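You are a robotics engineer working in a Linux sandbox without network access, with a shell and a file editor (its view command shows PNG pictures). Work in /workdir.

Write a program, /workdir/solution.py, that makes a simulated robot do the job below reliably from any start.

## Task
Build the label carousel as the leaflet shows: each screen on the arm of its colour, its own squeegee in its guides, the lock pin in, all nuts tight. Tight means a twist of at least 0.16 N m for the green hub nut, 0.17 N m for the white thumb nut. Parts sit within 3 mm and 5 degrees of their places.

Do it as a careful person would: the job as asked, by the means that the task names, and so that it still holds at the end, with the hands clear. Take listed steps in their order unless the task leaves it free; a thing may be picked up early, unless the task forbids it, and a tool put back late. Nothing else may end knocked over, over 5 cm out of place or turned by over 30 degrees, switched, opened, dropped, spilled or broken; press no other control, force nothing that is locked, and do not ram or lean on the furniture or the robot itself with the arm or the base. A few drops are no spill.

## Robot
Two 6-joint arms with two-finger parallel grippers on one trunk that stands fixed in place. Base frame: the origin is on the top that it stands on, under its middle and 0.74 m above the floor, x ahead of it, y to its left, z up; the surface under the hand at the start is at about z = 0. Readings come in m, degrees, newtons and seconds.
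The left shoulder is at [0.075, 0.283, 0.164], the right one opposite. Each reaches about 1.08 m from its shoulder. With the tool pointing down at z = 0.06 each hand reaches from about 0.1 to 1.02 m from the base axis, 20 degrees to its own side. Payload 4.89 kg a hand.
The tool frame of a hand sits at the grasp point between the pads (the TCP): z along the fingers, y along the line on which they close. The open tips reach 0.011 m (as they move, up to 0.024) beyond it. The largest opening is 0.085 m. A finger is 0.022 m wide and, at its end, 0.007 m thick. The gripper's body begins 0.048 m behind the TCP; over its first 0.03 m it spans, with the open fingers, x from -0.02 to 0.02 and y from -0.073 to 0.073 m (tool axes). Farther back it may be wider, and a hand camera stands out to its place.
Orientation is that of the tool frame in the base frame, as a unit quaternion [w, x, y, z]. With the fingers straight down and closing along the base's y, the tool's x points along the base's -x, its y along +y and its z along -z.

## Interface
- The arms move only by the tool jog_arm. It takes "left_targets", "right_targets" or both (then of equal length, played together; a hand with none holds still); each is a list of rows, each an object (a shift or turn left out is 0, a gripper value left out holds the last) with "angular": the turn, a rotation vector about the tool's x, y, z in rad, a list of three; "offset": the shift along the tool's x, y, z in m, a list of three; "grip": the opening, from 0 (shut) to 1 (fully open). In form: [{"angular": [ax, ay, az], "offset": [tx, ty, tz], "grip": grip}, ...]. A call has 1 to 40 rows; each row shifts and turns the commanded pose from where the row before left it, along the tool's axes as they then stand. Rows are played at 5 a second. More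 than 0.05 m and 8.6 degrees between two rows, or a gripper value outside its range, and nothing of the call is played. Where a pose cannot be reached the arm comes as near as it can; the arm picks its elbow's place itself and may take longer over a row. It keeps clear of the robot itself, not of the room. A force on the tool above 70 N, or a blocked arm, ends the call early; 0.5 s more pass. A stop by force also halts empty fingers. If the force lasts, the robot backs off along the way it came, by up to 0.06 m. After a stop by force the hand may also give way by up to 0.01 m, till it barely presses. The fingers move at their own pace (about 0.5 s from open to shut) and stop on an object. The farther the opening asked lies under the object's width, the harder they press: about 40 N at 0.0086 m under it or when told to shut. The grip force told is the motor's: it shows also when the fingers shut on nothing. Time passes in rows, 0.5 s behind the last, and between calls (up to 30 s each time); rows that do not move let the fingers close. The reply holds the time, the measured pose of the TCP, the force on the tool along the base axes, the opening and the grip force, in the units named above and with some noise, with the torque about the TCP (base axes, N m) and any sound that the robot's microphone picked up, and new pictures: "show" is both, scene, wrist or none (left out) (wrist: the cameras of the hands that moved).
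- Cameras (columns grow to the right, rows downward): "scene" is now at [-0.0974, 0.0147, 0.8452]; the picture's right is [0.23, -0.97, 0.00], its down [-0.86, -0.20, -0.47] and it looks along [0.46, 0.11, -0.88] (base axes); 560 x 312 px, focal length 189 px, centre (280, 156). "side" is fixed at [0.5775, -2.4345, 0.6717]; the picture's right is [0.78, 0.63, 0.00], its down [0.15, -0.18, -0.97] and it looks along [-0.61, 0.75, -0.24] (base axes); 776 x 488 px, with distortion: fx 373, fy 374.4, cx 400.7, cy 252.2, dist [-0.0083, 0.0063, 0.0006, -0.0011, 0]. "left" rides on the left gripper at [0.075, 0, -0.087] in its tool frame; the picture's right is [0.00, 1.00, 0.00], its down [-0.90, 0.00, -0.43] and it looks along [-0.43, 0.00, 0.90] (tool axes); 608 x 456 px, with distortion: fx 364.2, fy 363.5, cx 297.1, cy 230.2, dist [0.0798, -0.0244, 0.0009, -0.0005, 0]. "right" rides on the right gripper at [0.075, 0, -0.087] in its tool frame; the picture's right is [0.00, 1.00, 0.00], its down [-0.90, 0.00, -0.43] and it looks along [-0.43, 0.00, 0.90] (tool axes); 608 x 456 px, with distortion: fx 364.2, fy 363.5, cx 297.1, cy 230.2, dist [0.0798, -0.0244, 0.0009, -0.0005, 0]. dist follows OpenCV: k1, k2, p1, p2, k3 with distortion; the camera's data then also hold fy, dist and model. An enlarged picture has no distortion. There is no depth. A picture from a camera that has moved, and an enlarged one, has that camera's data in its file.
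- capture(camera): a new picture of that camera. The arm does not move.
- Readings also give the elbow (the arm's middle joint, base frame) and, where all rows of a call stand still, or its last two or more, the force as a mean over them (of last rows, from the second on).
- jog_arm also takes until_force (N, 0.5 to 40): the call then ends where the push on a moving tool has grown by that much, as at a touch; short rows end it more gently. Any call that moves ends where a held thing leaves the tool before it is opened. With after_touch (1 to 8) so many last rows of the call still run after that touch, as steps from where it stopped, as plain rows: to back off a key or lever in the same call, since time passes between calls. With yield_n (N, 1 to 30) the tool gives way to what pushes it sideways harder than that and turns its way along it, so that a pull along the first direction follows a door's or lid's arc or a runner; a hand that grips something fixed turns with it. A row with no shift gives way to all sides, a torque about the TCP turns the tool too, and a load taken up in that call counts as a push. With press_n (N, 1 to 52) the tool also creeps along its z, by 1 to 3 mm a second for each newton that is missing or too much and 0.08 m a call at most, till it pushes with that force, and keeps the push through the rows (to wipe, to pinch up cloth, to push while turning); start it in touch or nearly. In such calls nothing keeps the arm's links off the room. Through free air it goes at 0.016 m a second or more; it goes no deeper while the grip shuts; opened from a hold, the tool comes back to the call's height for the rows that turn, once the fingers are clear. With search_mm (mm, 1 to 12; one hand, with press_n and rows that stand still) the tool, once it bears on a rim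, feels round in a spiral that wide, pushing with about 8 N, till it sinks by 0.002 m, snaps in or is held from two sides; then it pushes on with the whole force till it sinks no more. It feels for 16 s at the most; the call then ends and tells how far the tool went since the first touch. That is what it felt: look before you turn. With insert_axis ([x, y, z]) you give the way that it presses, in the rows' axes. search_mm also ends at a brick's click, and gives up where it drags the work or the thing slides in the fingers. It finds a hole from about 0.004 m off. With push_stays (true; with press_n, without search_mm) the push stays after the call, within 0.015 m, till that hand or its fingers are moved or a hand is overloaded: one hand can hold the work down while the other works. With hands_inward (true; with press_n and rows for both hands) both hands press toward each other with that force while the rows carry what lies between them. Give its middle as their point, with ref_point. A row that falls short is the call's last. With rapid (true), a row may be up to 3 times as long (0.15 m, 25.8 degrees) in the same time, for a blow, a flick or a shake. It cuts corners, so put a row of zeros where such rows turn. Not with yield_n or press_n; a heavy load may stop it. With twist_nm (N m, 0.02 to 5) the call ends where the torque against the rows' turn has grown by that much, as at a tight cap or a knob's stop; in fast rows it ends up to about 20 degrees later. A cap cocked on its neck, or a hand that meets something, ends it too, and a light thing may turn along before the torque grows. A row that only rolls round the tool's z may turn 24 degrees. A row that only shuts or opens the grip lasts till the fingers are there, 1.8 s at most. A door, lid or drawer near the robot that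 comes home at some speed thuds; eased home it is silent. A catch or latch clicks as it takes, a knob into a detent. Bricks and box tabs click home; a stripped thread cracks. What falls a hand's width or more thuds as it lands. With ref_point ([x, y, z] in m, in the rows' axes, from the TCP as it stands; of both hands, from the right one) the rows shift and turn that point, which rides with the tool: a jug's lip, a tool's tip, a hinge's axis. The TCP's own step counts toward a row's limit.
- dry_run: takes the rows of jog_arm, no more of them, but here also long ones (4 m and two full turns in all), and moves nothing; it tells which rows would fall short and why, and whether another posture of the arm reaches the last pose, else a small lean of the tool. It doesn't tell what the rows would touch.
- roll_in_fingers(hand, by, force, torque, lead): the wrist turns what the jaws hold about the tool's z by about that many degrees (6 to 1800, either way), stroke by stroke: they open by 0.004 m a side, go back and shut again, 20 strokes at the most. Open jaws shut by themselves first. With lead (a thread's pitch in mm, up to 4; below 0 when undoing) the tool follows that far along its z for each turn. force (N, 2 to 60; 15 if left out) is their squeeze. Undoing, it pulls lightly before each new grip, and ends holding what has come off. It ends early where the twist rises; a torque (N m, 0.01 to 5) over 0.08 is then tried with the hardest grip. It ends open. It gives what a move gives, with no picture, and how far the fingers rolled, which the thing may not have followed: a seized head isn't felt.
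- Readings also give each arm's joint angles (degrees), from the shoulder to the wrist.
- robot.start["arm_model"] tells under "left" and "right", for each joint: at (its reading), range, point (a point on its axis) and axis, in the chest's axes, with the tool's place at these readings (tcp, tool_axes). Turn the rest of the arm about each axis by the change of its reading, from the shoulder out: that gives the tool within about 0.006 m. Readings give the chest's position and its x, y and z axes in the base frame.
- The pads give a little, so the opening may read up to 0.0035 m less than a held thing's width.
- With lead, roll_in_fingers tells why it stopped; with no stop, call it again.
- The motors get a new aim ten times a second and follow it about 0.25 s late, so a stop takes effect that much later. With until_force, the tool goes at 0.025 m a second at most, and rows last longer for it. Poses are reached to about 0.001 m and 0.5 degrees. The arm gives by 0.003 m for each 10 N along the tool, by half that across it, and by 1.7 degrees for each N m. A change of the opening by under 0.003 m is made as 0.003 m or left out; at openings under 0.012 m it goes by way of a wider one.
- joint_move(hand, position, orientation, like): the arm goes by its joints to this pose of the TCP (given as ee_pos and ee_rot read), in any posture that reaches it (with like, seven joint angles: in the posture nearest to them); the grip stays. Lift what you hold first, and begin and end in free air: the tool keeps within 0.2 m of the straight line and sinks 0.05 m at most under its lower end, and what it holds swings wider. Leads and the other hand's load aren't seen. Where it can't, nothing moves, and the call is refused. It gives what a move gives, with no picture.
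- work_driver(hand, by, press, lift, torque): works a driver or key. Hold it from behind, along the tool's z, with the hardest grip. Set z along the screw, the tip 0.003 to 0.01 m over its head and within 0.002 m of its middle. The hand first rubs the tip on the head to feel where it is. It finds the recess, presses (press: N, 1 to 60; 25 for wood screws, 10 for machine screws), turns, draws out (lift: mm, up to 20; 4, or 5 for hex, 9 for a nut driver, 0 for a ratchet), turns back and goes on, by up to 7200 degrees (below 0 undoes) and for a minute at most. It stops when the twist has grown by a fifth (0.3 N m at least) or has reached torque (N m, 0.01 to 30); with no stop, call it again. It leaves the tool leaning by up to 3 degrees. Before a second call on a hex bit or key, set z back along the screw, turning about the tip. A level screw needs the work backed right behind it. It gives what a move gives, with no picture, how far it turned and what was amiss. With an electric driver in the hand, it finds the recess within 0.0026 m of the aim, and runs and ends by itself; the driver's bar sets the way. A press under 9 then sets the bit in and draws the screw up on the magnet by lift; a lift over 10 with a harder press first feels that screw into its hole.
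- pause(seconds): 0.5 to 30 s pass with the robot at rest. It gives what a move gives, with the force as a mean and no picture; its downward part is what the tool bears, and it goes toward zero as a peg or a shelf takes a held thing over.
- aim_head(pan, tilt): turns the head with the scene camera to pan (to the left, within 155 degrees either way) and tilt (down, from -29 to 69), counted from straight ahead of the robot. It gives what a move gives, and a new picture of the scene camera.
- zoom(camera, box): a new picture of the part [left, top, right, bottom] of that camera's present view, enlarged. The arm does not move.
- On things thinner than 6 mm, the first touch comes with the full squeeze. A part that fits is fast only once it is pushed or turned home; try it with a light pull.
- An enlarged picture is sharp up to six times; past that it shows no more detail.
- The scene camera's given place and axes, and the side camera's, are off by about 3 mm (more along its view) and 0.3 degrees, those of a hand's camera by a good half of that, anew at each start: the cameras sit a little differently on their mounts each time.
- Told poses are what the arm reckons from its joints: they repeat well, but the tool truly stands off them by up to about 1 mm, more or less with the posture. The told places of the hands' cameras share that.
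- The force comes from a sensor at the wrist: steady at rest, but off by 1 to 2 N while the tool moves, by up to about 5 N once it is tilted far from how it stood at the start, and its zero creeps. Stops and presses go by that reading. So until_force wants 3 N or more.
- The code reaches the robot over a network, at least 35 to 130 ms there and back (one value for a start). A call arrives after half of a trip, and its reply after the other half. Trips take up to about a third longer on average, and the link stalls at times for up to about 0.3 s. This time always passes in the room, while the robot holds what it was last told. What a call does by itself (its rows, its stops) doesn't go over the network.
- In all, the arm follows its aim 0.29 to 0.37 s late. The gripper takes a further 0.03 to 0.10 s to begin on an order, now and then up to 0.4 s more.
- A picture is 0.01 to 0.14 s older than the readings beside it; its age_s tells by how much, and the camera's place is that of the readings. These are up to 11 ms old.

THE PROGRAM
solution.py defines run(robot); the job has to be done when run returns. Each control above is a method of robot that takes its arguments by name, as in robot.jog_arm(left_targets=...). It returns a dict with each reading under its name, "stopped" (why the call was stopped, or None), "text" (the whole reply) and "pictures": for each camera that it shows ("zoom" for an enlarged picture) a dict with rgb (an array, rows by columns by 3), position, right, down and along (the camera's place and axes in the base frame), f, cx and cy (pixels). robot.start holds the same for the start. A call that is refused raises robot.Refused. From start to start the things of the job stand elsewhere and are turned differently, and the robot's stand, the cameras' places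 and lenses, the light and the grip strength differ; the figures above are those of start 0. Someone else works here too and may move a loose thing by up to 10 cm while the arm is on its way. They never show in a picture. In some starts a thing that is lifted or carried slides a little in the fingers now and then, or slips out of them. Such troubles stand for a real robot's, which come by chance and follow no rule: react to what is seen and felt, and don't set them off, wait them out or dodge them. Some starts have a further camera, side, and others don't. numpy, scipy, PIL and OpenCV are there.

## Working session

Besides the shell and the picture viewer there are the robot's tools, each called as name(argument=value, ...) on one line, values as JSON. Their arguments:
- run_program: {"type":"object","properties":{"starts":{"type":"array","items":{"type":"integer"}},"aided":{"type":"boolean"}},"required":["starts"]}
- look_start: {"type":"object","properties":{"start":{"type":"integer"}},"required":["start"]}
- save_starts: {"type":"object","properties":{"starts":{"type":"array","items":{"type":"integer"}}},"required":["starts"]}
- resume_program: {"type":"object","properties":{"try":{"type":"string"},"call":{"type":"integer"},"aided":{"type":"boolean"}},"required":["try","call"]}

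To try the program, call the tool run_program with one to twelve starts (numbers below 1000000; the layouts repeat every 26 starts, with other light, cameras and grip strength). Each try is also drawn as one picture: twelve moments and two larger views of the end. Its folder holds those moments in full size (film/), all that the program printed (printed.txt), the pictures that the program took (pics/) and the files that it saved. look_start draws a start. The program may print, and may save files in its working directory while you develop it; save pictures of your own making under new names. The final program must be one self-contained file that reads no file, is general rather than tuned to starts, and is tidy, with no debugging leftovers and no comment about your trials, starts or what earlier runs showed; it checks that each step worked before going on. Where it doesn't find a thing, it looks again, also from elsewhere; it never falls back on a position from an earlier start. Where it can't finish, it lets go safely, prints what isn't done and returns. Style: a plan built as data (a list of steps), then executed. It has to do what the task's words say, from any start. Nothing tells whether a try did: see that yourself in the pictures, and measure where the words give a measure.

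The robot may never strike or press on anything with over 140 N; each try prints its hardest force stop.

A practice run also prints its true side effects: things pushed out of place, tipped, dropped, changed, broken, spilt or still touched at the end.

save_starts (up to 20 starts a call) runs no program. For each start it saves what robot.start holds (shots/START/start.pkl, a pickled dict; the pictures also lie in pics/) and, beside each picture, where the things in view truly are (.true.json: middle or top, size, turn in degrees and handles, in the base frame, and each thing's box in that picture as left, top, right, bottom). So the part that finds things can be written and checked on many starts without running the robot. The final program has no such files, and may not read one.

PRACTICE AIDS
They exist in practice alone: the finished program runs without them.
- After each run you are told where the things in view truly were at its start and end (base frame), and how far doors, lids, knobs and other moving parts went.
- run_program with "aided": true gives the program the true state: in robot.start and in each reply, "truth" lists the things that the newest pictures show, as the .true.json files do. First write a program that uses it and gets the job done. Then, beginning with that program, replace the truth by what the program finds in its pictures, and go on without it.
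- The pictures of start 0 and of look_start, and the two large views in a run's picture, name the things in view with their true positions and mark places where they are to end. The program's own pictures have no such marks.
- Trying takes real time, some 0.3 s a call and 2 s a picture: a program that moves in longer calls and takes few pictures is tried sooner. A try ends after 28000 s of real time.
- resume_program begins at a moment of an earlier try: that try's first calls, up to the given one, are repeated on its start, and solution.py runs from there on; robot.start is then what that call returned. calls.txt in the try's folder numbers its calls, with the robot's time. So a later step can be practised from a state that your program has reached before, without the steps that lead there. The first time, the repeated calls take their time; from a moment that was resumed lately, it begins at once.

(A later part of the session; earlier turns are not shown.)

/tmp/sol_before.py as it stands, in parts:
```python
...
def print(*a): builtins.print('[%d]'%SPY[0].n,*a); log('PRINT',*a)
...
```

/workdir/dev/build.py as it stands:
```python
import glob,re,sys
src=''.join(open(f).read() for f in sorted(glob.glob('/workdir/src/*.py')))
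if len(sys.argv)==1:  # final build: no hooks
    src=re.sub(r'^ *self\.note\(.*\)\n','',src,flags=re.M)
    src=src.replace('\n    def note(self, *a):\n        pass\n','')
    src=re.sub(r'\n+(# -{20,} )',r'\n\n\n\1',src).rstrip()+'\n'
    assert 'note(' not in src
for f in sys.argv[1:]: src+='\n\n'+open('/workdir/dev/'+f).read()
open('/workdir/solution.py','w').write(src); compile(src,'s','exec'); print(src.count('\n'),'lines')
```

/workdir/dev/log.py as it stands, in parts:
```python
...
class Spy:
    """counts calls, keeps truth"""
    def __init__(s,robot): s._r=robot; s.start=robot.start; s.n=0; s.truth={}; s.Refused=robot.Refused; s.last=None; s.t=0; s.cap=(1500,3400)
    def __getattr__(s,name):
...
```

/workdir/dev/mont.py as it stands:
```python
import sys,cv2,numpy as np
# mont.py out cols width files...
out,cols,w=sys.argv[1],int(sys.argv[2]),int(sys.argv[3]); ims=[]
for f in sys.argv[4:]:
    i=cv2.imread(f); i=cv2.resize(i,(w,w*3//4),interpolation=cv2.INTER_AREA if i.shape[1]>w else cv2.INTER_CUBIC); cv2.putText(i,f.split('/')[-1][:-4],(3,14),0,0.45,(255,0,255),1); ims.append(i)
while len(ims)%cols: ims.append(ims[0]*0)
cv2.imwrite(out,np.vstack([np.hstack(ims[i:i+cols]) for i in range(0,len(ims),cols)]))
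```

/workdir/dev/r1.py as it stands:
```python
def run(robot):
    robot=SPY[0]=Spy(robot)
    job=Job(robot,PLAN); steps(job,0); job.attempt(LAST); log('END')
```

run_program(starts=[234,235,236,237,238,239,240,241,242,243,244,245])

```text
start 234: the program ran to its end; ended at 1601 s after 860 calls; force stops 0; side effects: none; picture: runs/058_start234/film.png
truly, at the start (base frame, m): carousel base middle [0.339, 0.26, 0.047], turned -90.0 degrees; white platen middle [0.379, 0.152, 0.006], turned -81.0 degrees; four-armed rotor middle [0.4, 0.498, 0.017], turned -90.0 degrees; white collar middle [0.621, -0.036, 0.004], turned 137.0 degrees; yellow screen middle [0.523, 0.124, 0.014], turned 3.0 degrees; small yellow squeegee middle [0.517, -0.019, 0.033], turned -90.0 degrees; red screen middle [0.27, 0.367, 0.014], turned 90.0 degrees; small red squeegee middle [0.449, -0.019, 0.033], turned -90.0 degrees; blue screen middle [0.528, 0.404, 0.014], turned 179.0 degrees; small blue squeegee middle [0.551, -0.019, 0.033], turned -90.0 degrees; black screen middle [0.275, 0.117, 0.014], turned 0.0 degrees; small black squeegee middle [0.483, -0.019, 0.033], turned -90.0 degrees; orange lock pin middle [0.556, 0.262, 0.007], turned 24.0 degrees; white thumb nut middle [0.54, -0.114, 0.008], turned 53.0 degrees; white thumb nut middle [0.438, 0.06, 0.008], turned -123.0 degrees; carousel leaflet middle [0.692, 0.26, 0.133], turned -90.0 degrees
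truly, at the end (base frame, m): carousel base middle [0.339, 0.259, 0.047], turned -90.0 degrees; white platen middle [0.272, 0.259, 0.052], turned -90.0 degrees; four-armed rotor middle [0.4, 0.259, 0.071], turned -90.0 degrees; yellow screen middle [0.296, 0.26, 0.076], turned -91.0 degrees; small yellow squeegee middle [0.24, 0.261, 0.091], turned -91.0 degrees; red screen middle [0.4, 0.155, 0.076], turned 0.0 degrees; small red squeegee middle [0.399, 0.099, 0.091], turned 0.0 degrees; blue screen middle [0.505, 0.259, 0.076], turned 90.0 degrees; small blue squeegee middle [0.56, 0.258, 0.091], turned -90.0 degrees; black screen middle [0.4, 0.363, 0.076], turned 180.0 degrees; small black squeegee middle [0.401, 0.418, 0.091], turned 0.0 degrees; orange lock pin middle [0.374, 0.234, 0.061], turned -144.0 degrees; green hub nut middle [0.4, 0.259, 0.09], turned -5.0 degrees; white thumb nut middle [0.34, 0.259, 0.085], turned 81.0 degrees; white thumb nut middle [0.401, 0.319, 0.085], turned 132.0 degrees; white thumb nut middle [0.4, 0.199, 0.085], turned -139.0 degrees
truly, parts that move: light switch rocker turns from -7 (shut) to 7 (open) degrees: 7 at the start, 7 to 7 on the way, 7 at the end
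The carousel is built.

start 235: the program ran to its end; ended at 1832 s after 950 calls; force stops 0; side effects: none; picture: runs/058_start235/film.png
truly, at the start (base frame, m): carousel base middle [0.265, 0.21, 0.047], turned -91.0 degrees; white platen middle [0.344, 0.093, 0.006], turned -93.0 degrees; brass bearing ring middle [0.253, -0.134, 0.004], turned -143.0 degrees; four-armed rotor middle [0.421, 0.426, 0.017], turned -5.0 degrees; white collar middle [0.134, -0.004, 0.004], turned 41.0 degrees; yellow screen middle [0.475, 0.067, 0.014], turned 0.0 degrees; small yellow squeegee middle [0.467, -0.069, 0.033], turned -90.0 degrees; red screen middle [0.233, 0.404, 0.014], turned 117.0 degrees; small red squeegee middle [0.399, -0.069, 0.033], turned -90.0 degrees; blue screen middle [0.455, 0.25, 0.014], turned -177.0 degrees; small blue squeegee middle [0.501, -0.069, 0.033], turned -90.0 degrees; black screen middle [0.24, 0.066, 0.014], turned -3.0 degrees; small black squeegee middle [0.433, -0.069, 0.033], turned -90.0 degrees; green hub nut middle [0.508, -0.15, 0.008], turned 109.0 degrees; white thumb nut middle [0.17, -0.205, 0.008], turned 94.0 degrees; white thumb nut middle [0.058, 0.16, 0.008], turned -122.0 degrees
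truly, at the end (base frame, m): carousel base middle [0.266, 0.207, 0.047], turned -93.0 degrees; white platen middle [0.199, 0.21, 0.052], turned -93.0 degrees; four-armed rotor middle [0.327, 0.204, 0.071], turned -93.0 degrees; yellow screen middle [0.223, 0.211, 0.076], turned -94.0 degrees; small yellow squeegee middle [0.168, 0.214, 0.091], turned -94.0 degrees; red screen middle [0.32, 0.1, 0.076], turned -4.0 degrees; small red squeegee middle [0.318, 0.045, 0.091], turned -4.0 degrees; blue screen middle [0.431, 0.198, 0.076], turned 87.0 degrees; small blue squeegee middle [0.487, 0.195, 0.091], turned -93.0 degrees; black screen middle [0.332, 0.308, 0.076], turned 177.0 degrees; small black squeegee middle [0.335, 0.364, 0.091], turned -3.0 degrees; orange lock pin middle [0.3, 0.18, 0.061], turned -137.0 degrees; green hub nut middle [0.327, 0.204, 0.09], turned 114.0 degrees; white thumb nut middle [0.33, 0.264, 0.085], turned 64.0 degrees; white thumb nut middle [0.267, 0.207, 0.085], turned -148.0 degrees; white thumb nut middle [0.387, 0.201, 0.085], turned -166.0 degrees
The carousel is built.

start 236: the program ran to its end; ended at 1773 s after 900 calls; force stops 0; side effects: none; picture: runs/058_start236/film.png
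truly, at the start (base frame, m): carousel base middle [0.313, 0.459, 0.047], turned -88.0 degrees; white platen middle [0.364, 0.318, 0.006], turned -92.0 degrees; brass bearing ring middle [0.096, 0.279, 0.004], turned 24.0 degrees; four-armed rotor middle [0.378, 0.7, 0.017], turned -168.0 degrees; white collar middle [0.258, 0.116, 0.004], turned 124.0 degrees; yellow screen middle [0.516, 0.326, 0.014], turned 9.0 degrees; small yellow squeegee middle [0.517, 0.181, 0.033], turned -90.0 degrees; red screen middle [0.165, 0.621, 0.014], turned 166.0 degrees; small red squeegee middle [0.449, 0.181, 0.033], turned -90.0 degrees; blue screen middle [0.533, 0.599, 0.014], turned -178.0 degrees; small blue squeegee middle [0.551, 0.181, 0.033], turned -90.0 degrees; black screen middle [0.216, 0.289, 0.014], turned 78.0 degrees; small black squeegee middle [0.483, 0.181, 0.033], turned -90.0 degrees; orange lock pin middle [0.436, 0.565, 0.007], turned 0.0 degrees; green hub nut middle [0.469, 0.483, 0.008], turned 59.0 degrees; white thumb nut middle [0.615, 0.198, 0.008], turned -158.0 degrees
truly, at the end (base frame, m): carousel base middle [0.313, 0.459, 0.047], turned -88.0 degrees; white platen middle [0.246, 0.457, 0.052], turned -88.0 degrees; four-armed rotor middle [0.374, 0.461, 0.071], turned -88.0 degrees; yellow screen middle [0.27, 0.457, 0.076], turned -88.0 degrees; small yellow squeegee middle [0.215, 0.455, 0.091], turned -88.0 degrees; red screen middle [0.377, 0.357, 0.076], turned 1.0 degrees; small red squeegee middle [0.378, 0.301, 0.091], turned 1.0 degrees; blue screen middle [0.478, 0.464, 0.076], turned 91.0 degrees; small blue squeegee middle [0.534, 0.465, 0.091], turned -89.0 degrees; black screen middle [0.372, 0.565, 0.076], turned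 -179.0 degrees; small black squeegee middle [0.371, 0.621, 0.091], turned 1.0 degrees; orange lock pin middle [0.349, 0.435, 0.061], turned -93.0 degrees; green hub nut middle [0.374, 0.461, 0.09], turned 69.0 degrees; white thumb nut middle [0.434, 0.463, 0.085], turned -116.0 degrees; white thumb nut middle [0.376, 0.401, 0.085], turned -45.0 degrees; white thumb nut middle [0.314, 0.459, 0.085], turned -19.0 degrees
screw on thumb nut (blue screen): the thumb nut is not in the fingers
The carousel is built.

start 237: the program ran to its end; ended at 1536 s after 811 calls; force stops 0; side effects: none; picture: runs/058_start237/film.png
truly, at the start (base frame, m): carousel base middle [0.339, 0.26, 0.047], turned -90.0 degrees; white platen middle [0.393, 0.096, 0.006], turned 113.0 degrees; brass bearing ring middle [0.236, -0.06, 0.004], turned 156.0 degrees; four-armed rotor middle [0.4, 0.498, 0.017], turned -90.0 degrees; white collar middle [0.665, -0.004, 0.004], turned -48.0 degrees; yellow screen middle [0.503, 0.112, 0.014], turned 1.0 degrees; small yellow squeegee middle [0.517, -0.019, 0.033], turned -90.0 degrees; red screen middle [0.219, 0.414, 0.014], turned -84.0 degrees; small red squeegee middle [0.449, -0.019, 0.033], turned -90.0 degrees; blue screen middle [0.525, 0.403, 0.014], turned 180.0 degrees; small blue squeegee middle [0.551, -0.019, 0.033], turned -90.0 degrees; black screen middle [0.275, 0.117, 0.014], turned 0.0 degrees; small black squeegee middle [0.483, -0.019, 0.033], turned -90.0 degrees; orange lock pin middle [0.143, 0.235, 0.007], turned -162.0 degrees; green hub nut middle [0.349, -0.037, 0.008], turned -154.0 degrees; white thumb nut middle [0.13, 0.16, 0.008], turned -5.0 degrees
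truly, at the end (base frame, m): carousel base middle [0.339, 0.26, 0.047], turned -90.0 degrees; white platen middle [0.272, 0.26, 0.052], turned 90.0 degrees; four-armed rotor middle [0.4, 0.26, 0.071], turned -90.0 degrees; yellow screen middle [0.296, 0.26, 0.076], turned -90.0 degrees; small yellow squeegee middle [0.24, 0.259, 0.091], turned -90.0 degrees; red screen middle [0.399, 0.155, 0.076], turned 0.0 degrees; small red squeegee middle [0.399, 0.1, 0.091], turned 0.0 degrees; blue screen middle [0.504, 0.26, 0.076], turned 90.0 degrees; small blue squeegee middle [0.56, 0.26, 0.091], turned -90.0 degrees; black screen middle [0.401, 0.364, 0.076], turned 179.0 degrees; small black squeegee middle [0.402, 0.419, 0.091], turned -1.0 degrees; orange lock pin middle [0.375, 0.234, 0.061], turned -133.0 degrees; green hub nut middle [0.4, 0.26, 0.09], turned -125.0 degrees; white thumb nut middle [0.401, 0.32, 0.085], turned -24.0 degrees; white thumb nut middle [0.46, 0.259, 0.085], turned 113.0 degrees; white thumb nut middle [0.34, 0.26, 0.085], turned -172.0 degrees
The carousel is built.

start 238: the program ran to its end; ended at 1536 s after 786 calls; force stops 0; side effects: none; picture: runs/058_start238/film.png
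truly, at the start (base frame, m): carousel base middle [0.348, 0.262, 0.047], turned -90.0 degrees; white platen middle [0.142, 0.285, 0.006], turned -166.0 degrees; brass bearing ring middle [0.399, 0.157, 0.004], turned 36.0 degrees; four-armed rotor middle [0.4, 0.498, 0.017], turned -90.0 degrees; yellow screen middle [0.513, 0.121, 0.014], turned 1.0 degrees; small yellow squeegee middle [0.517, -0.019, 0.033], turned -90.0 degrees; red screen middle [0.238, 0.429, 0.014], turned 171.0 degrees; small red squeegee middle [0.449, -0.019, 0.033], turned -90.0 degrees; blue screen middle [0.525, 0.403, 0.014], turned 180.0 degrees; small blue squeegee middle [0.551, -0.019, 0.033], turned -90.0 degrees; black screen middle [0.284, 0.07, 0.014], turned 3.0 degrees; small black squeegee middle [0.483, -0.019, 0.033], turned -90.0 degrees; green hub nut middle [0.098, 0.13, 0.008], turned -179.0 degrees; white thumb nut middle [0.498, 0.261, 0.008], turned 119.0 degrees; white thumb nut middle [0.296, -0.054, 0.008], turned 48.0 degrees; white thumb nut middle [0.198, -0.124, 0.008], turned 29.0 degrees
truly, at the end (base frame, m): carousel base middle [0.348, 0.262, 0.047], turned -90.0 degrees; white platen middle [0.282, 0.262, 0.052], turned 90.0 degrees; brass bearing ring middle [0.41, 0.262, 0.05], turned 48.0 degrees; four-armed rotor middle [0.41, 0.261, 0.071], turned -90.0 degrees; yellow screen middle [0.306, 0.261, 0.076], turned -90.0 degrees; small yellow squeegee middle [0.25, 0.262, 0.091], turned -90.0 degrees; red screen middle [0.409, 0.157, 0.076], turned -1.0 degrees; small red squeegee middle [0.407, 0.101, 0.091], turned -1.0 degrees; blue screen middle [0.514, 0.261, 0.076], turned 89.0 degrees; small blue squeegee middle [0.569, 0.26, 0.091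], turned -90.0 degrees; black screen middle [0.411, 0.366, 0.076], turned 179.0 degrees; small black squeegee middle [0.411, 0.421, 0.091], turned -1.0 degrees; orange lock pin middle [0.384, 0.236, 0.061], turned -127.0 degrees; green hub nut middle [0.409, 0.262, 0.09], turned -170.0 degrees; white thumb nut middle [0.41, 0.201, 0.085], turned 79.0 degrees; white thumb nut middle [0.35, 0.262, 0.085], turned 41.0 degrees
The carousel is built.

start 239: the program ran to its end; ended at 1651 s after 877 calls; force stops 0; side effects: none; picture: runs/058_start239/film.png
truly, at the start (base frame, m): carousel base middle [0.339, 0.26, 0.047], turned -90.0 degrees; white platen middle [0.1, 0.295, 0.006], turned -29.0 degrees; brass bearing ring middle [0.333, -0.024, 0.004], turned -1.0 degrees; four-armed rotor middle [0.4, 0.498, 0.017], turned -90.0 degrees; yellow screen middle [0.491, 0.11, 0.014], turned -2.0 degrees; small yellow squeegee middle [0.517, -0.019, 0.033], turned -90.0 degrees; red screen middle [0.275, 0.403, 0.014], turned 180.0 degrees; small red squeegee middle [0.449, -0.019, 0.033], turned -90.0 degrees; blue screen middle [0.525, 0.403, 0.014], turned 180.0 degrees; small blue squeegee middle [0.551, -0.019, 0.033], turned -90.0 degrees; black screen middle [0.33, 0.098, 0.014], turned -61.0 degrees; small black squeegee middle [0.483, -0.019, 0.033], turned -90.0 degrees; orange lock pin middle [0.376, 0.342, 0.007], turned -56.0 degrees; green hub nut middle [0.385, -0.041, 0.008], turned 8.0 degrees; white thumb nut middle [0.268, -0.06, 0.008], turned 59.0 degrees; white thumb nut middle [0.178, 0.013, 0.008], turned 113.0 degrees
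truly, at the end (base frame, m): carousel base middle [0.339, 0.26, 0.047], turned -90.0 degrees; white platen middle [0.272, 0.26, 0.052], turned -90.0 degrees; four-armed rotor middle [0.4, 0.259, 0.071], turned -90.0 degrees; yellow screen middle [0.296, 0.26, 0.076], turned -90.0 degrees; small yellow squeegee middle [0.24, 0.26, 0.091], turned -90.0 degrees; red screen middle [0.398, 0.155, 0.076], turned -1.0 degrees; small red squeegee middle [0.397, 0.099, 0.091], turned -1.0 degrees; blue screen middle [0.505, 0.258, 0.076], turned 89.0 degrees; small blue squeegee middle [0.56, 0.258, 0.091], turned -91.0 degrees; black screen middle [0.401, 0.363, 0.076], turned 180.0 degrees; small black squeegee middle [0.401, 0.419, 0.091], turned -1.0 degrees; orange lock pin middle [0.374, 0.234, 0.061], turned -137.0 degrees; green hub nut middle [0.4, 0.26, 0.09], turned 22.0 degrees; white thumb nut middle [0.46, 0.259, 0.085], turned 36.0 degrees; white thumb nut middle [0.4, 0.199, 0.085], turned 92.0 degrees; white thumb nut middle [0.401, 0.319, 0.085], turned -88.0 degrees
slide on blue squeegee (blue screen): the blue screen is not where it was
slide on blue squeegee (blue screen): the blue screen is not where it was
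The carousel is built.

start 240: the program ran to its end; ended at 1611 s after 864 calls; force stops 0; side effects: none; picture: runs/058_start240/film.png
truly, at the start (base frame, m): carousel base middle [0.19, 0.243, 0.047], turned 90.0 degrees; white platen middle [0.526, 0.204, 0.006], turned 163.0 degrees; brass bearing ring middle [0.651, -0.08, 0.004], turned -142.0 degrees; four-armed rotor middle [0.395, 0.443, 0.017], turned -86.0 degrees; yellow screen middle [0.419, 0.078, 0.014], turned -108.0 degrees; small yellow squeegee middle [0.517, -0.069, 0.033], turned -90.0 degrees; red screen middle [0.179, 0.422, 0.014], turned -171.0 degrees; small red squeegee middle [0.449, -0.069, 0.033], turned -90.0 degrees; blue screen middle [0.525, 0.353, 0.014], turned 180.0 degrees; small blue squeegee middle [0.551, -0.069, 0.033], turned -90.0 degrees; black screen middle [0.236, 0.097, 0.014], turned -1.0 degrees; small black squeegee middle [0.483, -0.069, 0.033], turned -90.0 degrees; orange lock pin middle [0.347, 0.189, 0.007], turned 8.0 degrees; green hub nut middle [0.345, -0.053, 0.008], turned 170.0 degrees; white thumb nut middle [0.581, -0.15, 0.008], turned -118.0 degrees; white thumb nut middle [0.356, 0.253, 0.008], turned 10.0 degrees
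truly, at the end (base frame, m): carousel base middle [0.238, 0.194, 0.047], turned 80.0 degrees; white platen middle [0.303, 0.182, 0.052], turned 79.0 degrees; brass bearing ring middle [0.177, 0.205, 0.05], turned -144.0 degrees; four-armed rotor middle [0.178, 0.204, 0.071], turned 80.0 degrees; yellow screen middle [0.28, 0.185, 0.076], turned 79.0 degrees; small yellow squeegee middle [0.335, 0.176, 0.091], turned -101.0 degrees; red screen middle [0.198, 0.307, 0.076], turned 169.0 degrees; small red squeegee middle [0.208, 0.362, 0.091], turned -11.0 degrees; blue screen middle [0.075, 0.222, 0.076], turned -100.0 degrees; small blue squeegee middle [0.021, 0.233, 0.091], turned -100.0 degrees; black screen middle [0.159, 0.102, 0.076], turned -11.0 degrees; small black squeegee middle [0.15, 0.047, 0.091], turned -11.0 degrees; orange lock pin middle [0.207, 0.225, 0.061], turned -17.0 degrees; green hub nut middle [0.178, 0.205, 0.09], turned -157.0 degrees; white thumb nut middle [0.119, 0.215, 0.085], turned -54.0 degrees; white thumb nut middle [0.189, 0.263, 0.085], turned -90.0 degrees
The carousel is built.

start 241: the program ran to its end; ended at 1790 s after 881 calls; force stops 0; side effects: none; picture: runs/058_start241/film.png
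truly, at the start (base frame, m): carousel base middle [0.347, 0.37, 0.047], turned -87.0 degrees; white platen middle [0.416, 0.267, 0.006], turned -86.0 degrees; brass bearing ring middle [0.396, 0.179, 0.004], turned -114.0 degrees; four-armed rotor middle [0.367, 0.588, 0.017], turned -88.0 degrees; white collar middle [0.304, 0.015, 0.004], turned 160.0 degrees; yellow screen middle [0.506, 0.174, 0.014], turned 88.0 degrees; small yellow squeegee middle [0.517, 0.081, 0.033], turned -90.0 degrees; red screen middle [0.176, 0.546, 0.014], turned -123.0 degrees; small red squeegee middle [0.449, 0.081, 0.033], turned -90.0 degrees; blue screen middle [0.526, 0.525, 0.014], turned -175.0 degrees; small blue squeegee middle [0.551, 0.081, 0.033], turned -90.0 degrees; black screen middle [0.297, 0.15, 0.014], turned -11.0 degrees; small black squeegee middle [0.483, 0.081, 0.033], turned -90.0 degrees; orange lock pin middle [0.501, 0.402, 0.007], turned -17.0 degrees; green hub nut middle [0.189, 0.176, 0.008], turned 177.0 degrees; white thumb nut middle [0.11, 0.221, 0.008], turned 56.0 degrees
truly, at the end (base frame, m): carousel base middle [0.347, 0.37, 0.047], turned -87.0 degrees; white platen middle [0.28, 0.367, 0.052], turned -88.0 degrees; four-armed rotor middle [0.408, 0.372, 0.071], turned -88.0 degrees; yellow screen middle [0.304, 0.368, 0.076], turned -87.0 degrees; small yellow squeegee middle [0.248, 0.365, 0.091], turned -87.0 degrees; red screen middle [0.413, 0.268, 0.076], turned 3.0 degrees; small red squeegee middle [0.415, 0.213, 0.091], turned -177.0 degrees; blue screen middle [0.512, 0.376, 0.076], turned 92.0 degrees; small blue squeegee middle [0.568, 0.378, 0.091], turned -88.0 degrees; black screen middle [0.404, 0.476, 0.076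], turned -178.0 degrees; small black squeegee middle [0.401, 0.532, 0.091], turned 2.0 degrees; orange lock pin middle [0.384, 0.346, 0.062], turned -94.0 degrees; green hub nut middle [0.408, 0.373, 0.09], turned -176.0 degrees; white thumb nut middle [0.468, 0.375, 0.085], turned 172.0 degrees; white thumb nut middle [0.411, 0.312, 0.085], turned 5.0 degrees; white thumb nut middle [0.406, 0.432, 0.085], turned -157.0 degrees
slide on rotor (base): the left arm did not get where it was sent (stopped in row 9 (left hand): the held thing left the tool; the commanded pose is now the measured one)
slide on rotor (base): the rotor is not in the fingers
The carousel is built.

start 242: the program ran to its end; ended at 1749 s after 914 calls; force stops 0; side effects: none; picture: runs/058_start242/film.png
truly, at the start (base frame, m): carousel base middle [0.347, 0.482, 0.047], turned -91.0 degrees; white platen middle [0.404, 0.35, 0.006], turned -80.0 degrees; brass bearing ring middle [0.285, 0.124, 0.004], turned -165.0 degrees; four-armed rotor middle [0.394, 0.677, 0.017], turned -89.0 degrees; white collar middle [0.63, 0.168, 0.004], turned -65.0 degrees; yellow screen middle [0.519, 0.333, 0.014], turned 0.0 degrees; small yellow squeegee middle [0.517, 0.181, 0.033], turned -90.0 degrees; red screen middle [0.127, 0.619, 0.014], turned -40.0 degrees; small red squeegee middle [0.449, 0.181, 0.033], turned -90.0 degrees; blue screen middle [0.525, 0.603, 0.014], turned 180.0 degrees; small blue squeegee middle [0.551, 0.181, 0.033], turned -90.0 degrees; black screen middle [0.298, 0.265, 0.014], turned -2.0 degrees; small black squeegee middle [0.483, 0.181, 0.033], turned -90.0 degrees; green hub nut middle [0.198, 0.275, 0.008], turned -3.0 degrees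; white thumb nut middle [0.179, 0.191, 0.008], turned -134.0 degrees; white thumb nut middle [0.712, 0.208, 0.008], turned -127.0 degrees
truly, at the end (base frame, m): carousel base middle [0.347, 0.482, 0.047], turned -91.0 degrees; white platen middle [0.28, 0.483, 0.052], turned -91.0 degrees; four-armed rotor middle [0.408, 0.48, 0.071], turned -91.0 degrees; yellow screen middle [0.304, 0.482, 0.076], turned -91.0 degrees; small yellow squeegee middle [0.248, 0.482, 0.091], turned -91.0 degrees; red screen middle [0.406, 0.376, 0.076], turned -1.0 degrees; small red squeegee middle [0.405, 0.32, 0.091], turned -1.0 degrees; blue screen middle [0.512, 0.479, 0.076], turned 89.0 degrees; small blue squeegee middle [0.568, 0.477, 0.091], turned -91.0 degrees; black screen middle [0.41, 0.585, 0.076], turned 179.0 degrees; small black squeegee middle [0.411, 0.64, 0.091], turned -2.0 degrees; orange lock pin middle [0.382, 0.455, 0.061], turned -101.0 degrees; green hub nut middle [0.408, 0.48, 0.09], turned 11.0 degrees; white thumb nut middle [0.468, 0.479, 0.085], turned -105.0 degrees; white thumb nut middle [0.409, 0.54, 0.085], turned -93.0 degrees; white thumb nut middle [0.348, 0.482, 0.085], turned 111.0 degrees
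slide on rotor (base): the left arm did not get where it was sent (stopped in row 5 (left hand): the held thing left the tool; the commanded pose is now the measured one)
slide on rotor (base): the rotor is not in the fingers
The carousel is built.

start 243: the program ran to its end; ended at 1587 s after 863 calls; force stops 0; side effects: none; picture: runs/058_start243/film.png
truly, at the start (base frame, m): carousel base middle [0.345, 0.211, 0.047], turned -91.0 degrees; white platen middle [0.524, 0.215, 0.006], turned -81.0 degrees; four-armed rotor middle [0.4, 0.448, 0.017], turned -90.0 degrees; yellow screen middle [0.473, 0.072, 0.014], turned -115.0 degrees; small yellow squeegee middle [0.517, -0.069, 0.033], turned -90.0 degrees; red screen middle [0.275, 0.353, 0.014], turned 180.0 degrees; small red squeegee middle [0.449, -0.069, 0.033], turned -90.0 degrees; blue screen middle [0.537, 0.363, 0.014], turned -179.0 degrees; small blue squeegee middle [0.551, -0.069, 0.033], turned -90.0 degrees; small black squeegee middle [0.483, -0.069, 0.033], turned -90.0 degrees; orange lock pin middle [0.413, 0.345, 0.007], turned 57.0 degrees; white thumb nut middle [0.358, 0.003, 0.008], turned -13.0 degrees; exposure tube middle [0.415, -0.14, 0.02], turned -90.0 degrees; exposure tube middle [0.415, -0.178, 0.02], turned -90.0 degrees; exposure tube middle [0.415, -0.216, 0.02], turned -90.0 degrees; carousel leaflet middle [0.692, 0.21, 0.133], turned -90.0 degrees
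truly, at the end (base frame, m): carousel base middle [0.345, 0.211, 0.047], turned -91.0 degrees; white platen middle [0.279, 0.212, 0.052], turned -91.0 degrees; four-armed rotor middle [0.406, 0.21, 0.071], turned -91.0 degrees; yellow screen middle [0.302, 0.211, 0.076], turned -91.0 degrees; small yellow squeegee middle [0.247, 0.212, 0.091], turned -91.0 degrees; red screen middle [0.405, 0.106, 0.076], turned -1.0 degrees; small red squeegee middle [0.404, 0.05, 0.091], turned -1.0 degrees; blue screen middle [0.51, 0.21, 0.076], turned 90.0 degrees; small blue squeegee middle [0.566, 0.21, 0.091], turned -90.0 degrees; black screen middle [0.406, 0.314, 0.076], turned 180.0 degrees; small black squeegee middle [0.407, 0.37, 0.091], turned -1.0 degrees; orange lock pin middle [0.38, 0.185, 0.061], turned 36.0 degrees; green hub nut middle [0.406, 0.21, 0.09], turned 160.0 degrees; white thumb nut middle [0.346, 0.21, 0.085], turned 148.0 degrees; white thumb nut middle [0.406, 0.15, 0.085], turned -35.0 degrees; white thumb nut middle [0.466, 0.209, 0.085], turned 30.0 degrees
lock lock pin (rotor): the right arm did not get where it was sent (stopped in row 14 (right hand): the held thing left the tool; the commanded pose is now the measured one)
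lock lock pin (rotor): the lock pin is not in the fingers
slide on blue screen (rotor): the blue screen is not in the fingers
The carousel is built.

start 244: the program ran to its end; ended at 1657 s after 852 calls; force stops 0; side effects: none; picture: runs/058_start244/film.png
truly, at the start (base frame, m): carousel base middle [0.339, 0.46, 0.047], turned -90.0 degrees; white platen middle [0.374, 0.354, 0.006], turned -92.0 degrees; brass bearing ring middle [0.339, 0.184, 0.004], turned -176.0 degrees; four-armed rotor middle [0.373, 0.695, 0.017], turned 94.0 degrees; white collar middle [0.255, 0.088, 0.004], turned -174.0 degrees; yellow screen middle [0.525, 0.317, 0.014], turned 0.0 degrees; small yellow squeegee middle [0.517, 0.181, 0.033], turned -90.0 degrees; red screen middle [0.143, 0.593, 0.014], turned -28.0 degrees; small red squeegee middle [0.449, 0.181, 0.033], turned -90.0 degrees; blue screen middle [0.52, 0.6, 0.014], turned 177.0 degrees; small blue squeegee middle [0.551, 0.181, 0.033], turned -90.0 degrees; black screen middle [0.203, 0.337, 0.014], turned 100.0 degrees; small black squeegee middle [0.483, 0.181, 0.033], turned -90.0 degrees; orange lock pin middle [0.494, 0.493, 0.007], turned 53.0 degrees; green hub nut middle [0.257, 0.225, 0.008], turned -86.0 degrees; white thumb nut middle [0.617, 0.21, 0.008], turned -31.0 degrees
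truly, at the end (base frame, m): carousel base middle [0.339, 0.46, 0.047], turned -90.0 degrees; white platen middle [0.273, 0.46, 0.052], turned -91.0 degrees; four-armed rotor middle [0.4, 0.459, 0.071], turned -90.0 degrees; yellow screen middle [0.296, 0.461, 0.076], turned -91.0 degrees; small yellow squeegee middle [0.24, 0.461, 0.091], turned -91.0 degrees; red screen middle [0.399, 0.355, 0.076], turned -1.0 degrees; small red squeegee middle [0.399, 0.299, 0.091], turned -1.0 degrees; blue screen middle [0.505, 0.458, 0.076], turned 89.0 degrees; small blue squeegee middle [0.561, 0.458, 0.091], turned -91.0 degrees; black screen middle [0.401, 0.563, 0.076], turned 179.0 degrees; small black squeegee middle [0.403, 0.619, 0.091], turned -1.0 degrees; orange lock pin middle [0.374, 0.434, 0.061], turned -31.0 degrees; green hub nut middle [0.4, 0.459, 0.09], turned -23.0 degrees; white thumb nut middle [0.4, 0.399, 0.085], turned 37.0 degrees; white thumb nut middle [0.34, 0.46, 0.085], turned -137.0 degrees; white thumb nut middle [0.46, 0.459, 0.085], turned -163.0 degrees
lock lock pin (rotor): the lock pin is not in the fingers
slide on blue screen (rotor): the left arm did not get where it was sent (stopped in row 5 (left hand): the held thing left the tool; the commanded pose is now the measured one)
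slide on blue screen (rotor): the blue screen is not in the fingers
The carousel is built.

start 245: the program ran to its end; ended at 1535 s after 800 calls; force stops 0; side effects: none; picture: runs/058_start245/film.png
truly, at the start (base frame, m): carousel base middle [0.313, 0.364, 0.047], turned -91.0 degrees; white platen middle [0.378, 0.219, 0.006], turned 168.0 degrees; four-armed rotor middle [0.356, 0.597, 0.017], turned -91.0 degrees; white collar middle [0.53, 0.008, 0.004], turned -92.0 degrees; yellow screen middle [0.515, 0.231, 0.014], turned -4.0 degrees; small yellow squeegee middle [0.517, 0.081, 0.033], turned -90.0 degrees; red screen middle [0.173, 0.57, 0.014], turned 55.0 degrees; small red squeegee middle [0.449, 0.081, 0.033], turned -90.0 degrees; blue screen middle [0.531, 0.476, 0.014], turned 176.0 degrees; small blue squeegee middle [0.551, 0.081, 0.033], turned -90.0 degrees; black screen middle [0.275, 0.217, 0.014], turned 0.0 degrees; small black squeegee middle [0.483, 0.081, 0.033], turned -90.0 degrees; orange lock pin middle [0.517, 0.351, 0.007], turned -43.0 degrees; white thumb nut middle [0.598, 0.035, 0.008], turned 159.0 degrees; carousel leaflet middle [0.692, 0.36, 0.133], turned -90.0 degrees; exposure tube middle [0.415, -0.028, 0.02], turned -90.0 degrees
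truly, at the end (base frame, m): carousel base middle [0.313, 0.364, 0.047], turned -92.0 degrees; white platen middle [0.246, 0.366, 0.052], turned -91.0 degrees; four-armed rotor middle [0.374, 0.362, 0.071], turned -92.0 degrees; yellow screen middle [0.27, 0.364, 0.076], turned -91.0 degrees; small yellow squeegee middle [0.214, 0.365, 0.091], turned 89.0 degrees; red screen middle [0.371, 0.258, 0.076], turned -2.0 degrees; small red squeegee middle [0.369, 0.202, 0.091], turned -2.0 degrees; blue screen middle [0.478, 0.36, 0.076], turned 89.0 degrees; small blue squeegee middle [0.533, 0.358, 0.091], turned -91.0 degrees; black screen middle [0.378, 0.466, 0.076], turned 178.0 degrees; small black squeegee middle [0.38, 0.522, 0.091], turned -2.0 degrees; orange lock pin middle [0.348, 0.337, 0.061], turned -113.0 degrees; green hub nut middle [0.374, 0.362, 0.09], turned 167.0 degrees; white thumb nut middle [0.376, 0.422, 0.085], turned 126.0 degrees; white thumb nut middle [0.373, 0.302, 0.085], turned 171.0 degrees; white thumb nut middle [0.434, 0.36, 0.085], turned -103.0 degrees
The carousel is built.
```

```bash
cd /workdir && ls runs/058_start240 runs/058_start240/film | head -40; for s in 234 235 236 237 238 239 240 241 242 243 244 245; do echo -n "$s rolls: "; grep -c roll_in_fingers runs/058_start$s/calls.txt; done; grep roll_in_fingers runs/058_start234/calls.txt | cut -c1-250
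```

```text
runs/058_start240:
calls.txt
film
film.png
pics
printed.txt
solution.py

runs/058_start240/film:
00_0s.png
01_47s.png
02_106s.png
03_163s.png
04_235s.png
05_373s.png
06_518s.png
07_801s.png
08_940s.png
09_1139s.png
10_1448s.png
11_1611s.png
234 rolls: 8
235 rolls: 8
236 rolls: 5
237 rolls: 7
238 rolls: 7
239 rolls: 7
240 rolls: 6
241 rolls: 9
242 rolls: 9
243 rolls: 7
244 rolls: 6
245 rolls: 6
275 455.8 s roll_in_fingers
467 784.7 s roll_in_fingers
517 915.1 s roll_in_fingers
568 1042.6 s roll_in_fingers
619 1180.8 s roll_in_fingers
666 1267.1 s roll_in_fingers
725 1386.2 s roll_in_fingers
769 1470.8 s roll_in_fingers
```

View /workdir/runs/058_start240/film.png

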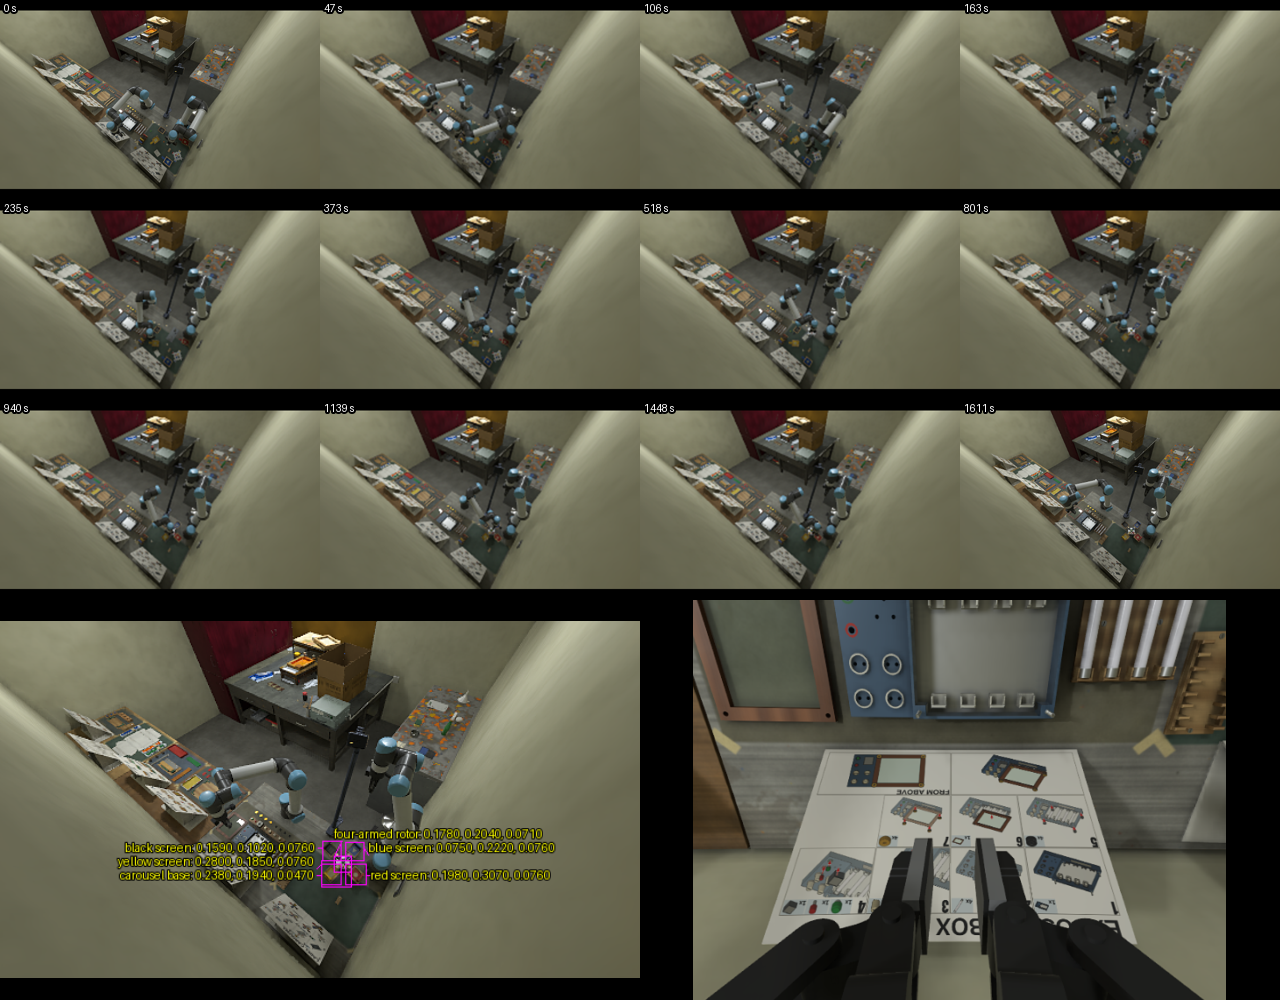

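```bash
cd /workdir && files=""; for s in 234 235 236 237 238 239 240 241 242 243 244 245; do files="$files $(ls runs/058_start$s/pics/*.png | sort -V | tail -1)"; done; python dev/mont.py /tmp/ends58.png 4 480 $files
cat > dev/meas.py <<'EOF'
import numpy as np
# start: base x y yaw | platen | rotor | yellow, squeegee | red | blue | black | pin z   (mm, deg; from the run's reply)
D={
234:[(339,259,-90),(272,259,-90),(400,259,-90),(296,260,-91),(240,261,-91),(400,155,0),(399,99,0),(505,259,90),(560,258,-90),(400,363,180),(401,418,0)],
235:[(266,207,-93),(199,210,-93),(327,204,-93),(223,211,-94),(168,214,-94),(320,100,-4),(318,45,-4),(431,198,87),(487,195,-93),(332,308,177),(335,364,-3)],
236:[(313,459,-88),(246,457,-88),(374,461,-88),(270,457,-88),(215,455,-88),(377,357,1),(378,301,1),(478,464,91),(534,465,-89),(372,565,-179),(371,621,1)],
237:[(339,260,-90),(272,260,90),(400,260,-90),(296,260,-90),(240,259,-90),(399,155,0),(399,100,0),(504,260,90),(560,260,-90),(401,364,179),(402,419,-1)],
238:[(348,262,-90),(282,262,90),(410,261,-90),(306,261,-90),(250,262,-90),(409,157,-1),(407,101,-1),(514,261,89),(569,260,-90),(411,366,179),(411,421,-1)],
239:[(339,260,-90),(272,260,-90),(400,259,-90),(296,260,-90),(240,260,-90),(398,155,-1),(397,99,-1),(505,258,89),(560,258,-91),(401,363,180),(401,419,-1)],
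240:[(238,194,80),(303,182,79),(178,204,80),(280,185,79),(335,176,-101),(198,307,169),(208,362,-11),(75,222,-100),(21,233,-100),(159,102,-11),(150,47,-11)],
241:[(347,370,-87),(280,367,-88),(408,372,-88),(304,368,-87),(248,365,-87),(413,268,3),(415,213,-177),(512,376,92),(568,378,-88),(404,476,-178),(401,532,2)],
242:[(347,482,-91),(280,483,-91),(408,480,-91),(304,482,-91),(248,482,-91),(406,376,-1),(405,320,-1),(512,479,89),(568,477,-91),(410,585,179),(411,640,-2)],
243:[(345,211,-91),(279,212,-91),(406,210,-91),(302,211,-91),(247,212,-91),(405,106,-1),(404,50,-1),(510,210,90),(566,210,-90),(406,314,180),(407,370,-1)],
244:[(339,460,-90),(273,460,-91),(400,459,-90),(296,461,-91),(240,461,-91),(399,355,-1),(399,299,-1),(505,458,89),(561,458,-91),(401,563,179),(403,619,-1)],
245:[(313,364,-92),(246,366,-91),(374,362,-92),(270,364,-91),(214,365,89),(371,258,-2),(369,202,-2),(478,360,89),(533,358,-91),(378,466,178),(380,522,-2)],
}
for s,d in D.items():
    z=[complex(x,y) for x,y,_ in d]; best=None
    # the base's turn is told to a whole degree only: take it from platen and rotor, within that rounding
    yaw=np.clip(np.degrees(np.angle((z[1]-z[2])*np.exp(-1j*np.radians(d[0][2]-90)))),-.5,.5)+d[0][2]-90
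    u=np.exp(1j*np.radians(yaw)); o=z[0]-61*u
    want=[128*u,0]+[r*u*1j**k for k in range(4) for r in (104.5,160.3)]
    off=[abs(p-o-w) for p,w in zip(z[1:],want)]
    ang=[abs((a-d[0][2]+45)%90-45) for _,_,a in d[1:]]
    print(s,'worst %.1f mm'%max(off),'worst turn',max(ang),np.round(off,1))
EOF
python dev/meas.py
```

```text
234 worst 2.0 mm worst turn 1 [0.  0.  1.1 2.  0.5 1.  0.5 1.  0.5 1.6]
235 worst 2.6 mm worst turn 1 [0.2 0.2 2.  2.6 2.1 1.7 1.3 1.6 0.6 0.6]
236 worst 2.0 mm worst turn 1 [0.1 0.1 0.8 1.5 0.6 1.  0.5 0.9 1.3 2. ]
237 worst 2.4 mm worst turn 1 [0.  0.  0.5 1.  1.1 1.  0.5 0.3 1.1 2.4]
238 worst 2.0 mm worst turn 1 [1.1 1.1 2.  1.5 0.8 0.8 0.6 0.4 1.2 1.1]
239 worst 1.8 mm worst turn 1 [0.5 0.5 0.6 0.8 1.2 1.8 0.9 0.4 1.  0.9]
240 worst 2.3 mm worst turn 1 [1.1 0.6 1.7 1.1 2.  2.3 0.7 1.1 0.9 0.3]
241 worst 1.7 mm worst turn 1 [0.1 0.7 0.5 0.7 0.6 0.5 1.3 1.7 1.2 0.8]
242 worst 2.3 mm worst turn 1 [0.6 0.6 1.1 2.3 0.5 0.8 1.  0.3 0.4 1.1]
243 worst 2.5 mm worst turn 1 [1.  0.  0.8 1.4 0.8 0.6 1.7 2.5 1.7 1.5]
244 worst 1.9 mm worst turn 1 [1.1 0.5 0.8 0.4 0.2 0.3 0.9 0.8 1.  1.9]
245 worst 2.1 mm worst turn 1 [0.1 0.1 1.4 2.1 0.5 0.1 1.2 1.5 0.9 1.1]
```

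View /tmp/ends58.png

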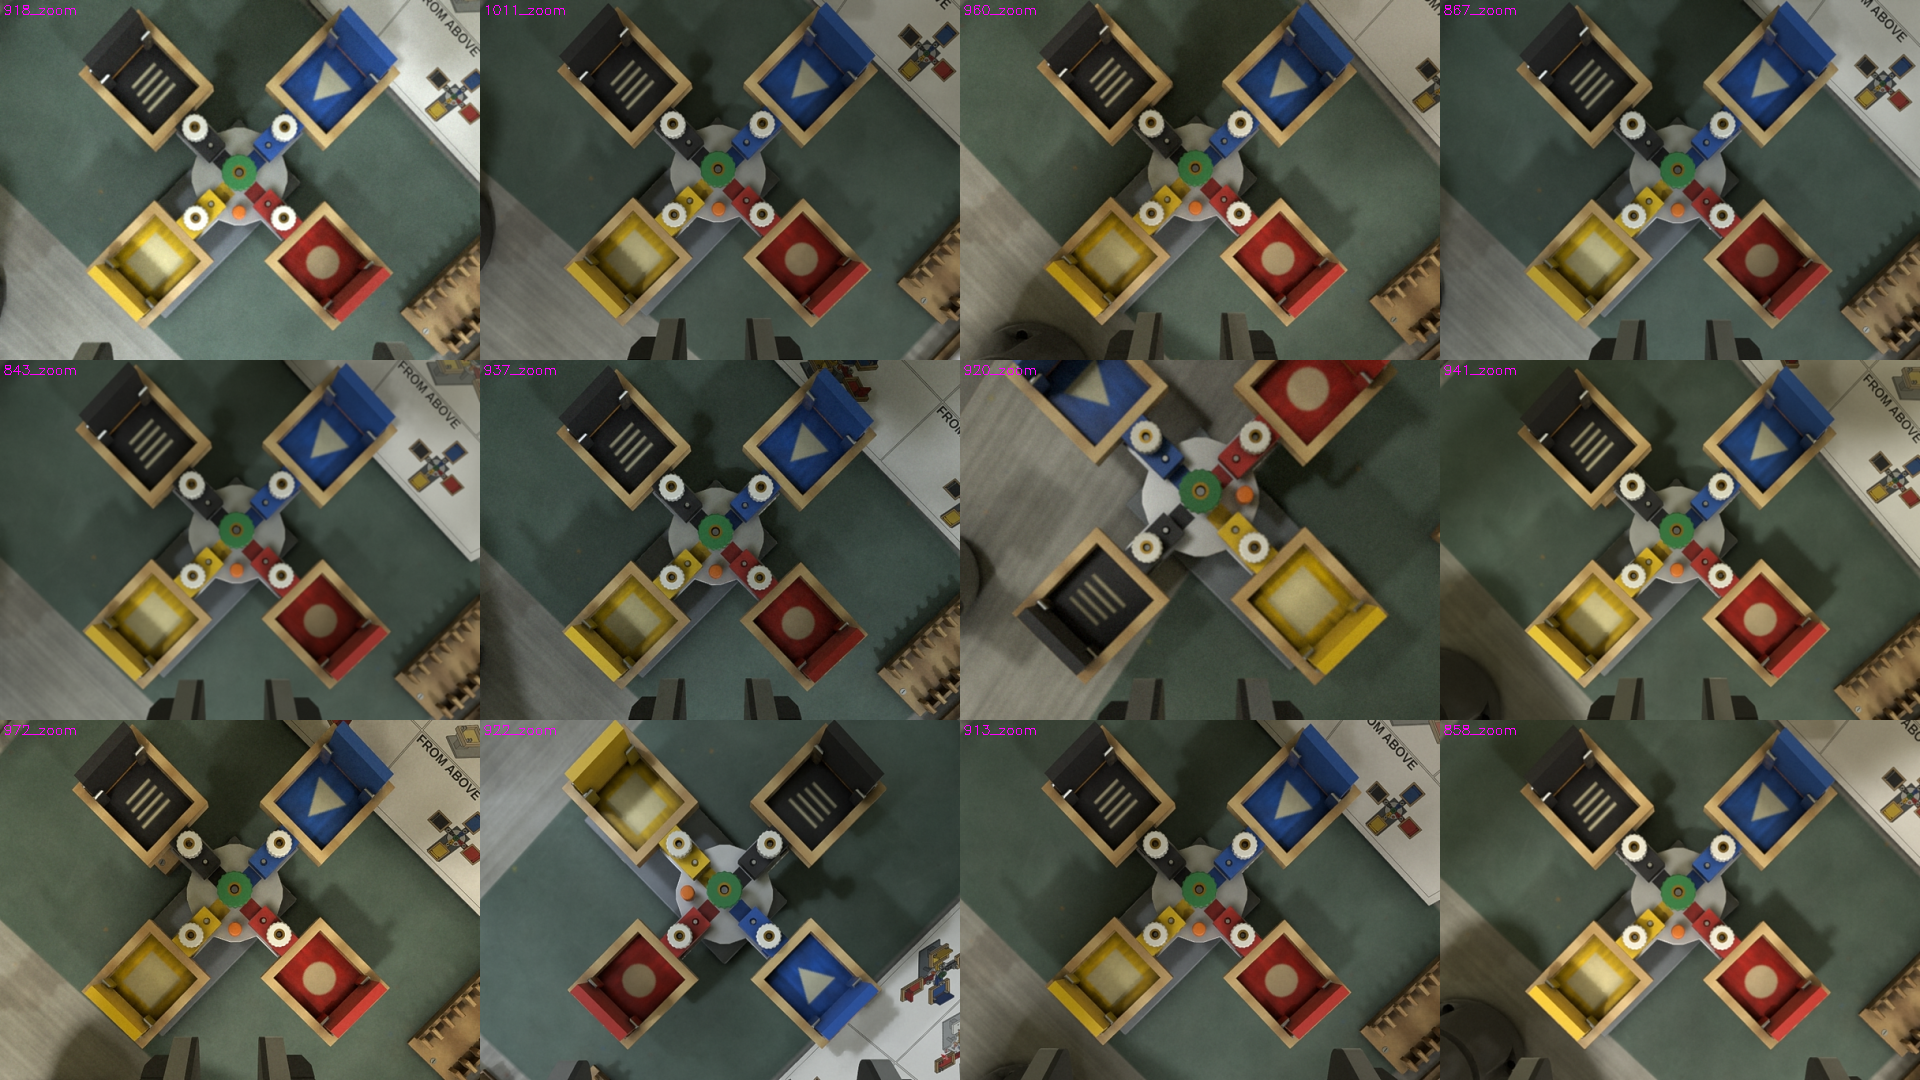

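```bash
cd /workdir && sed -i 's/s.cap=(1500,3400)/s.cap=(1800,4200)/' dev/log.py && python dev/build.py log.py r1.py && python -c "import solution"
```

```text
2800 lines
```

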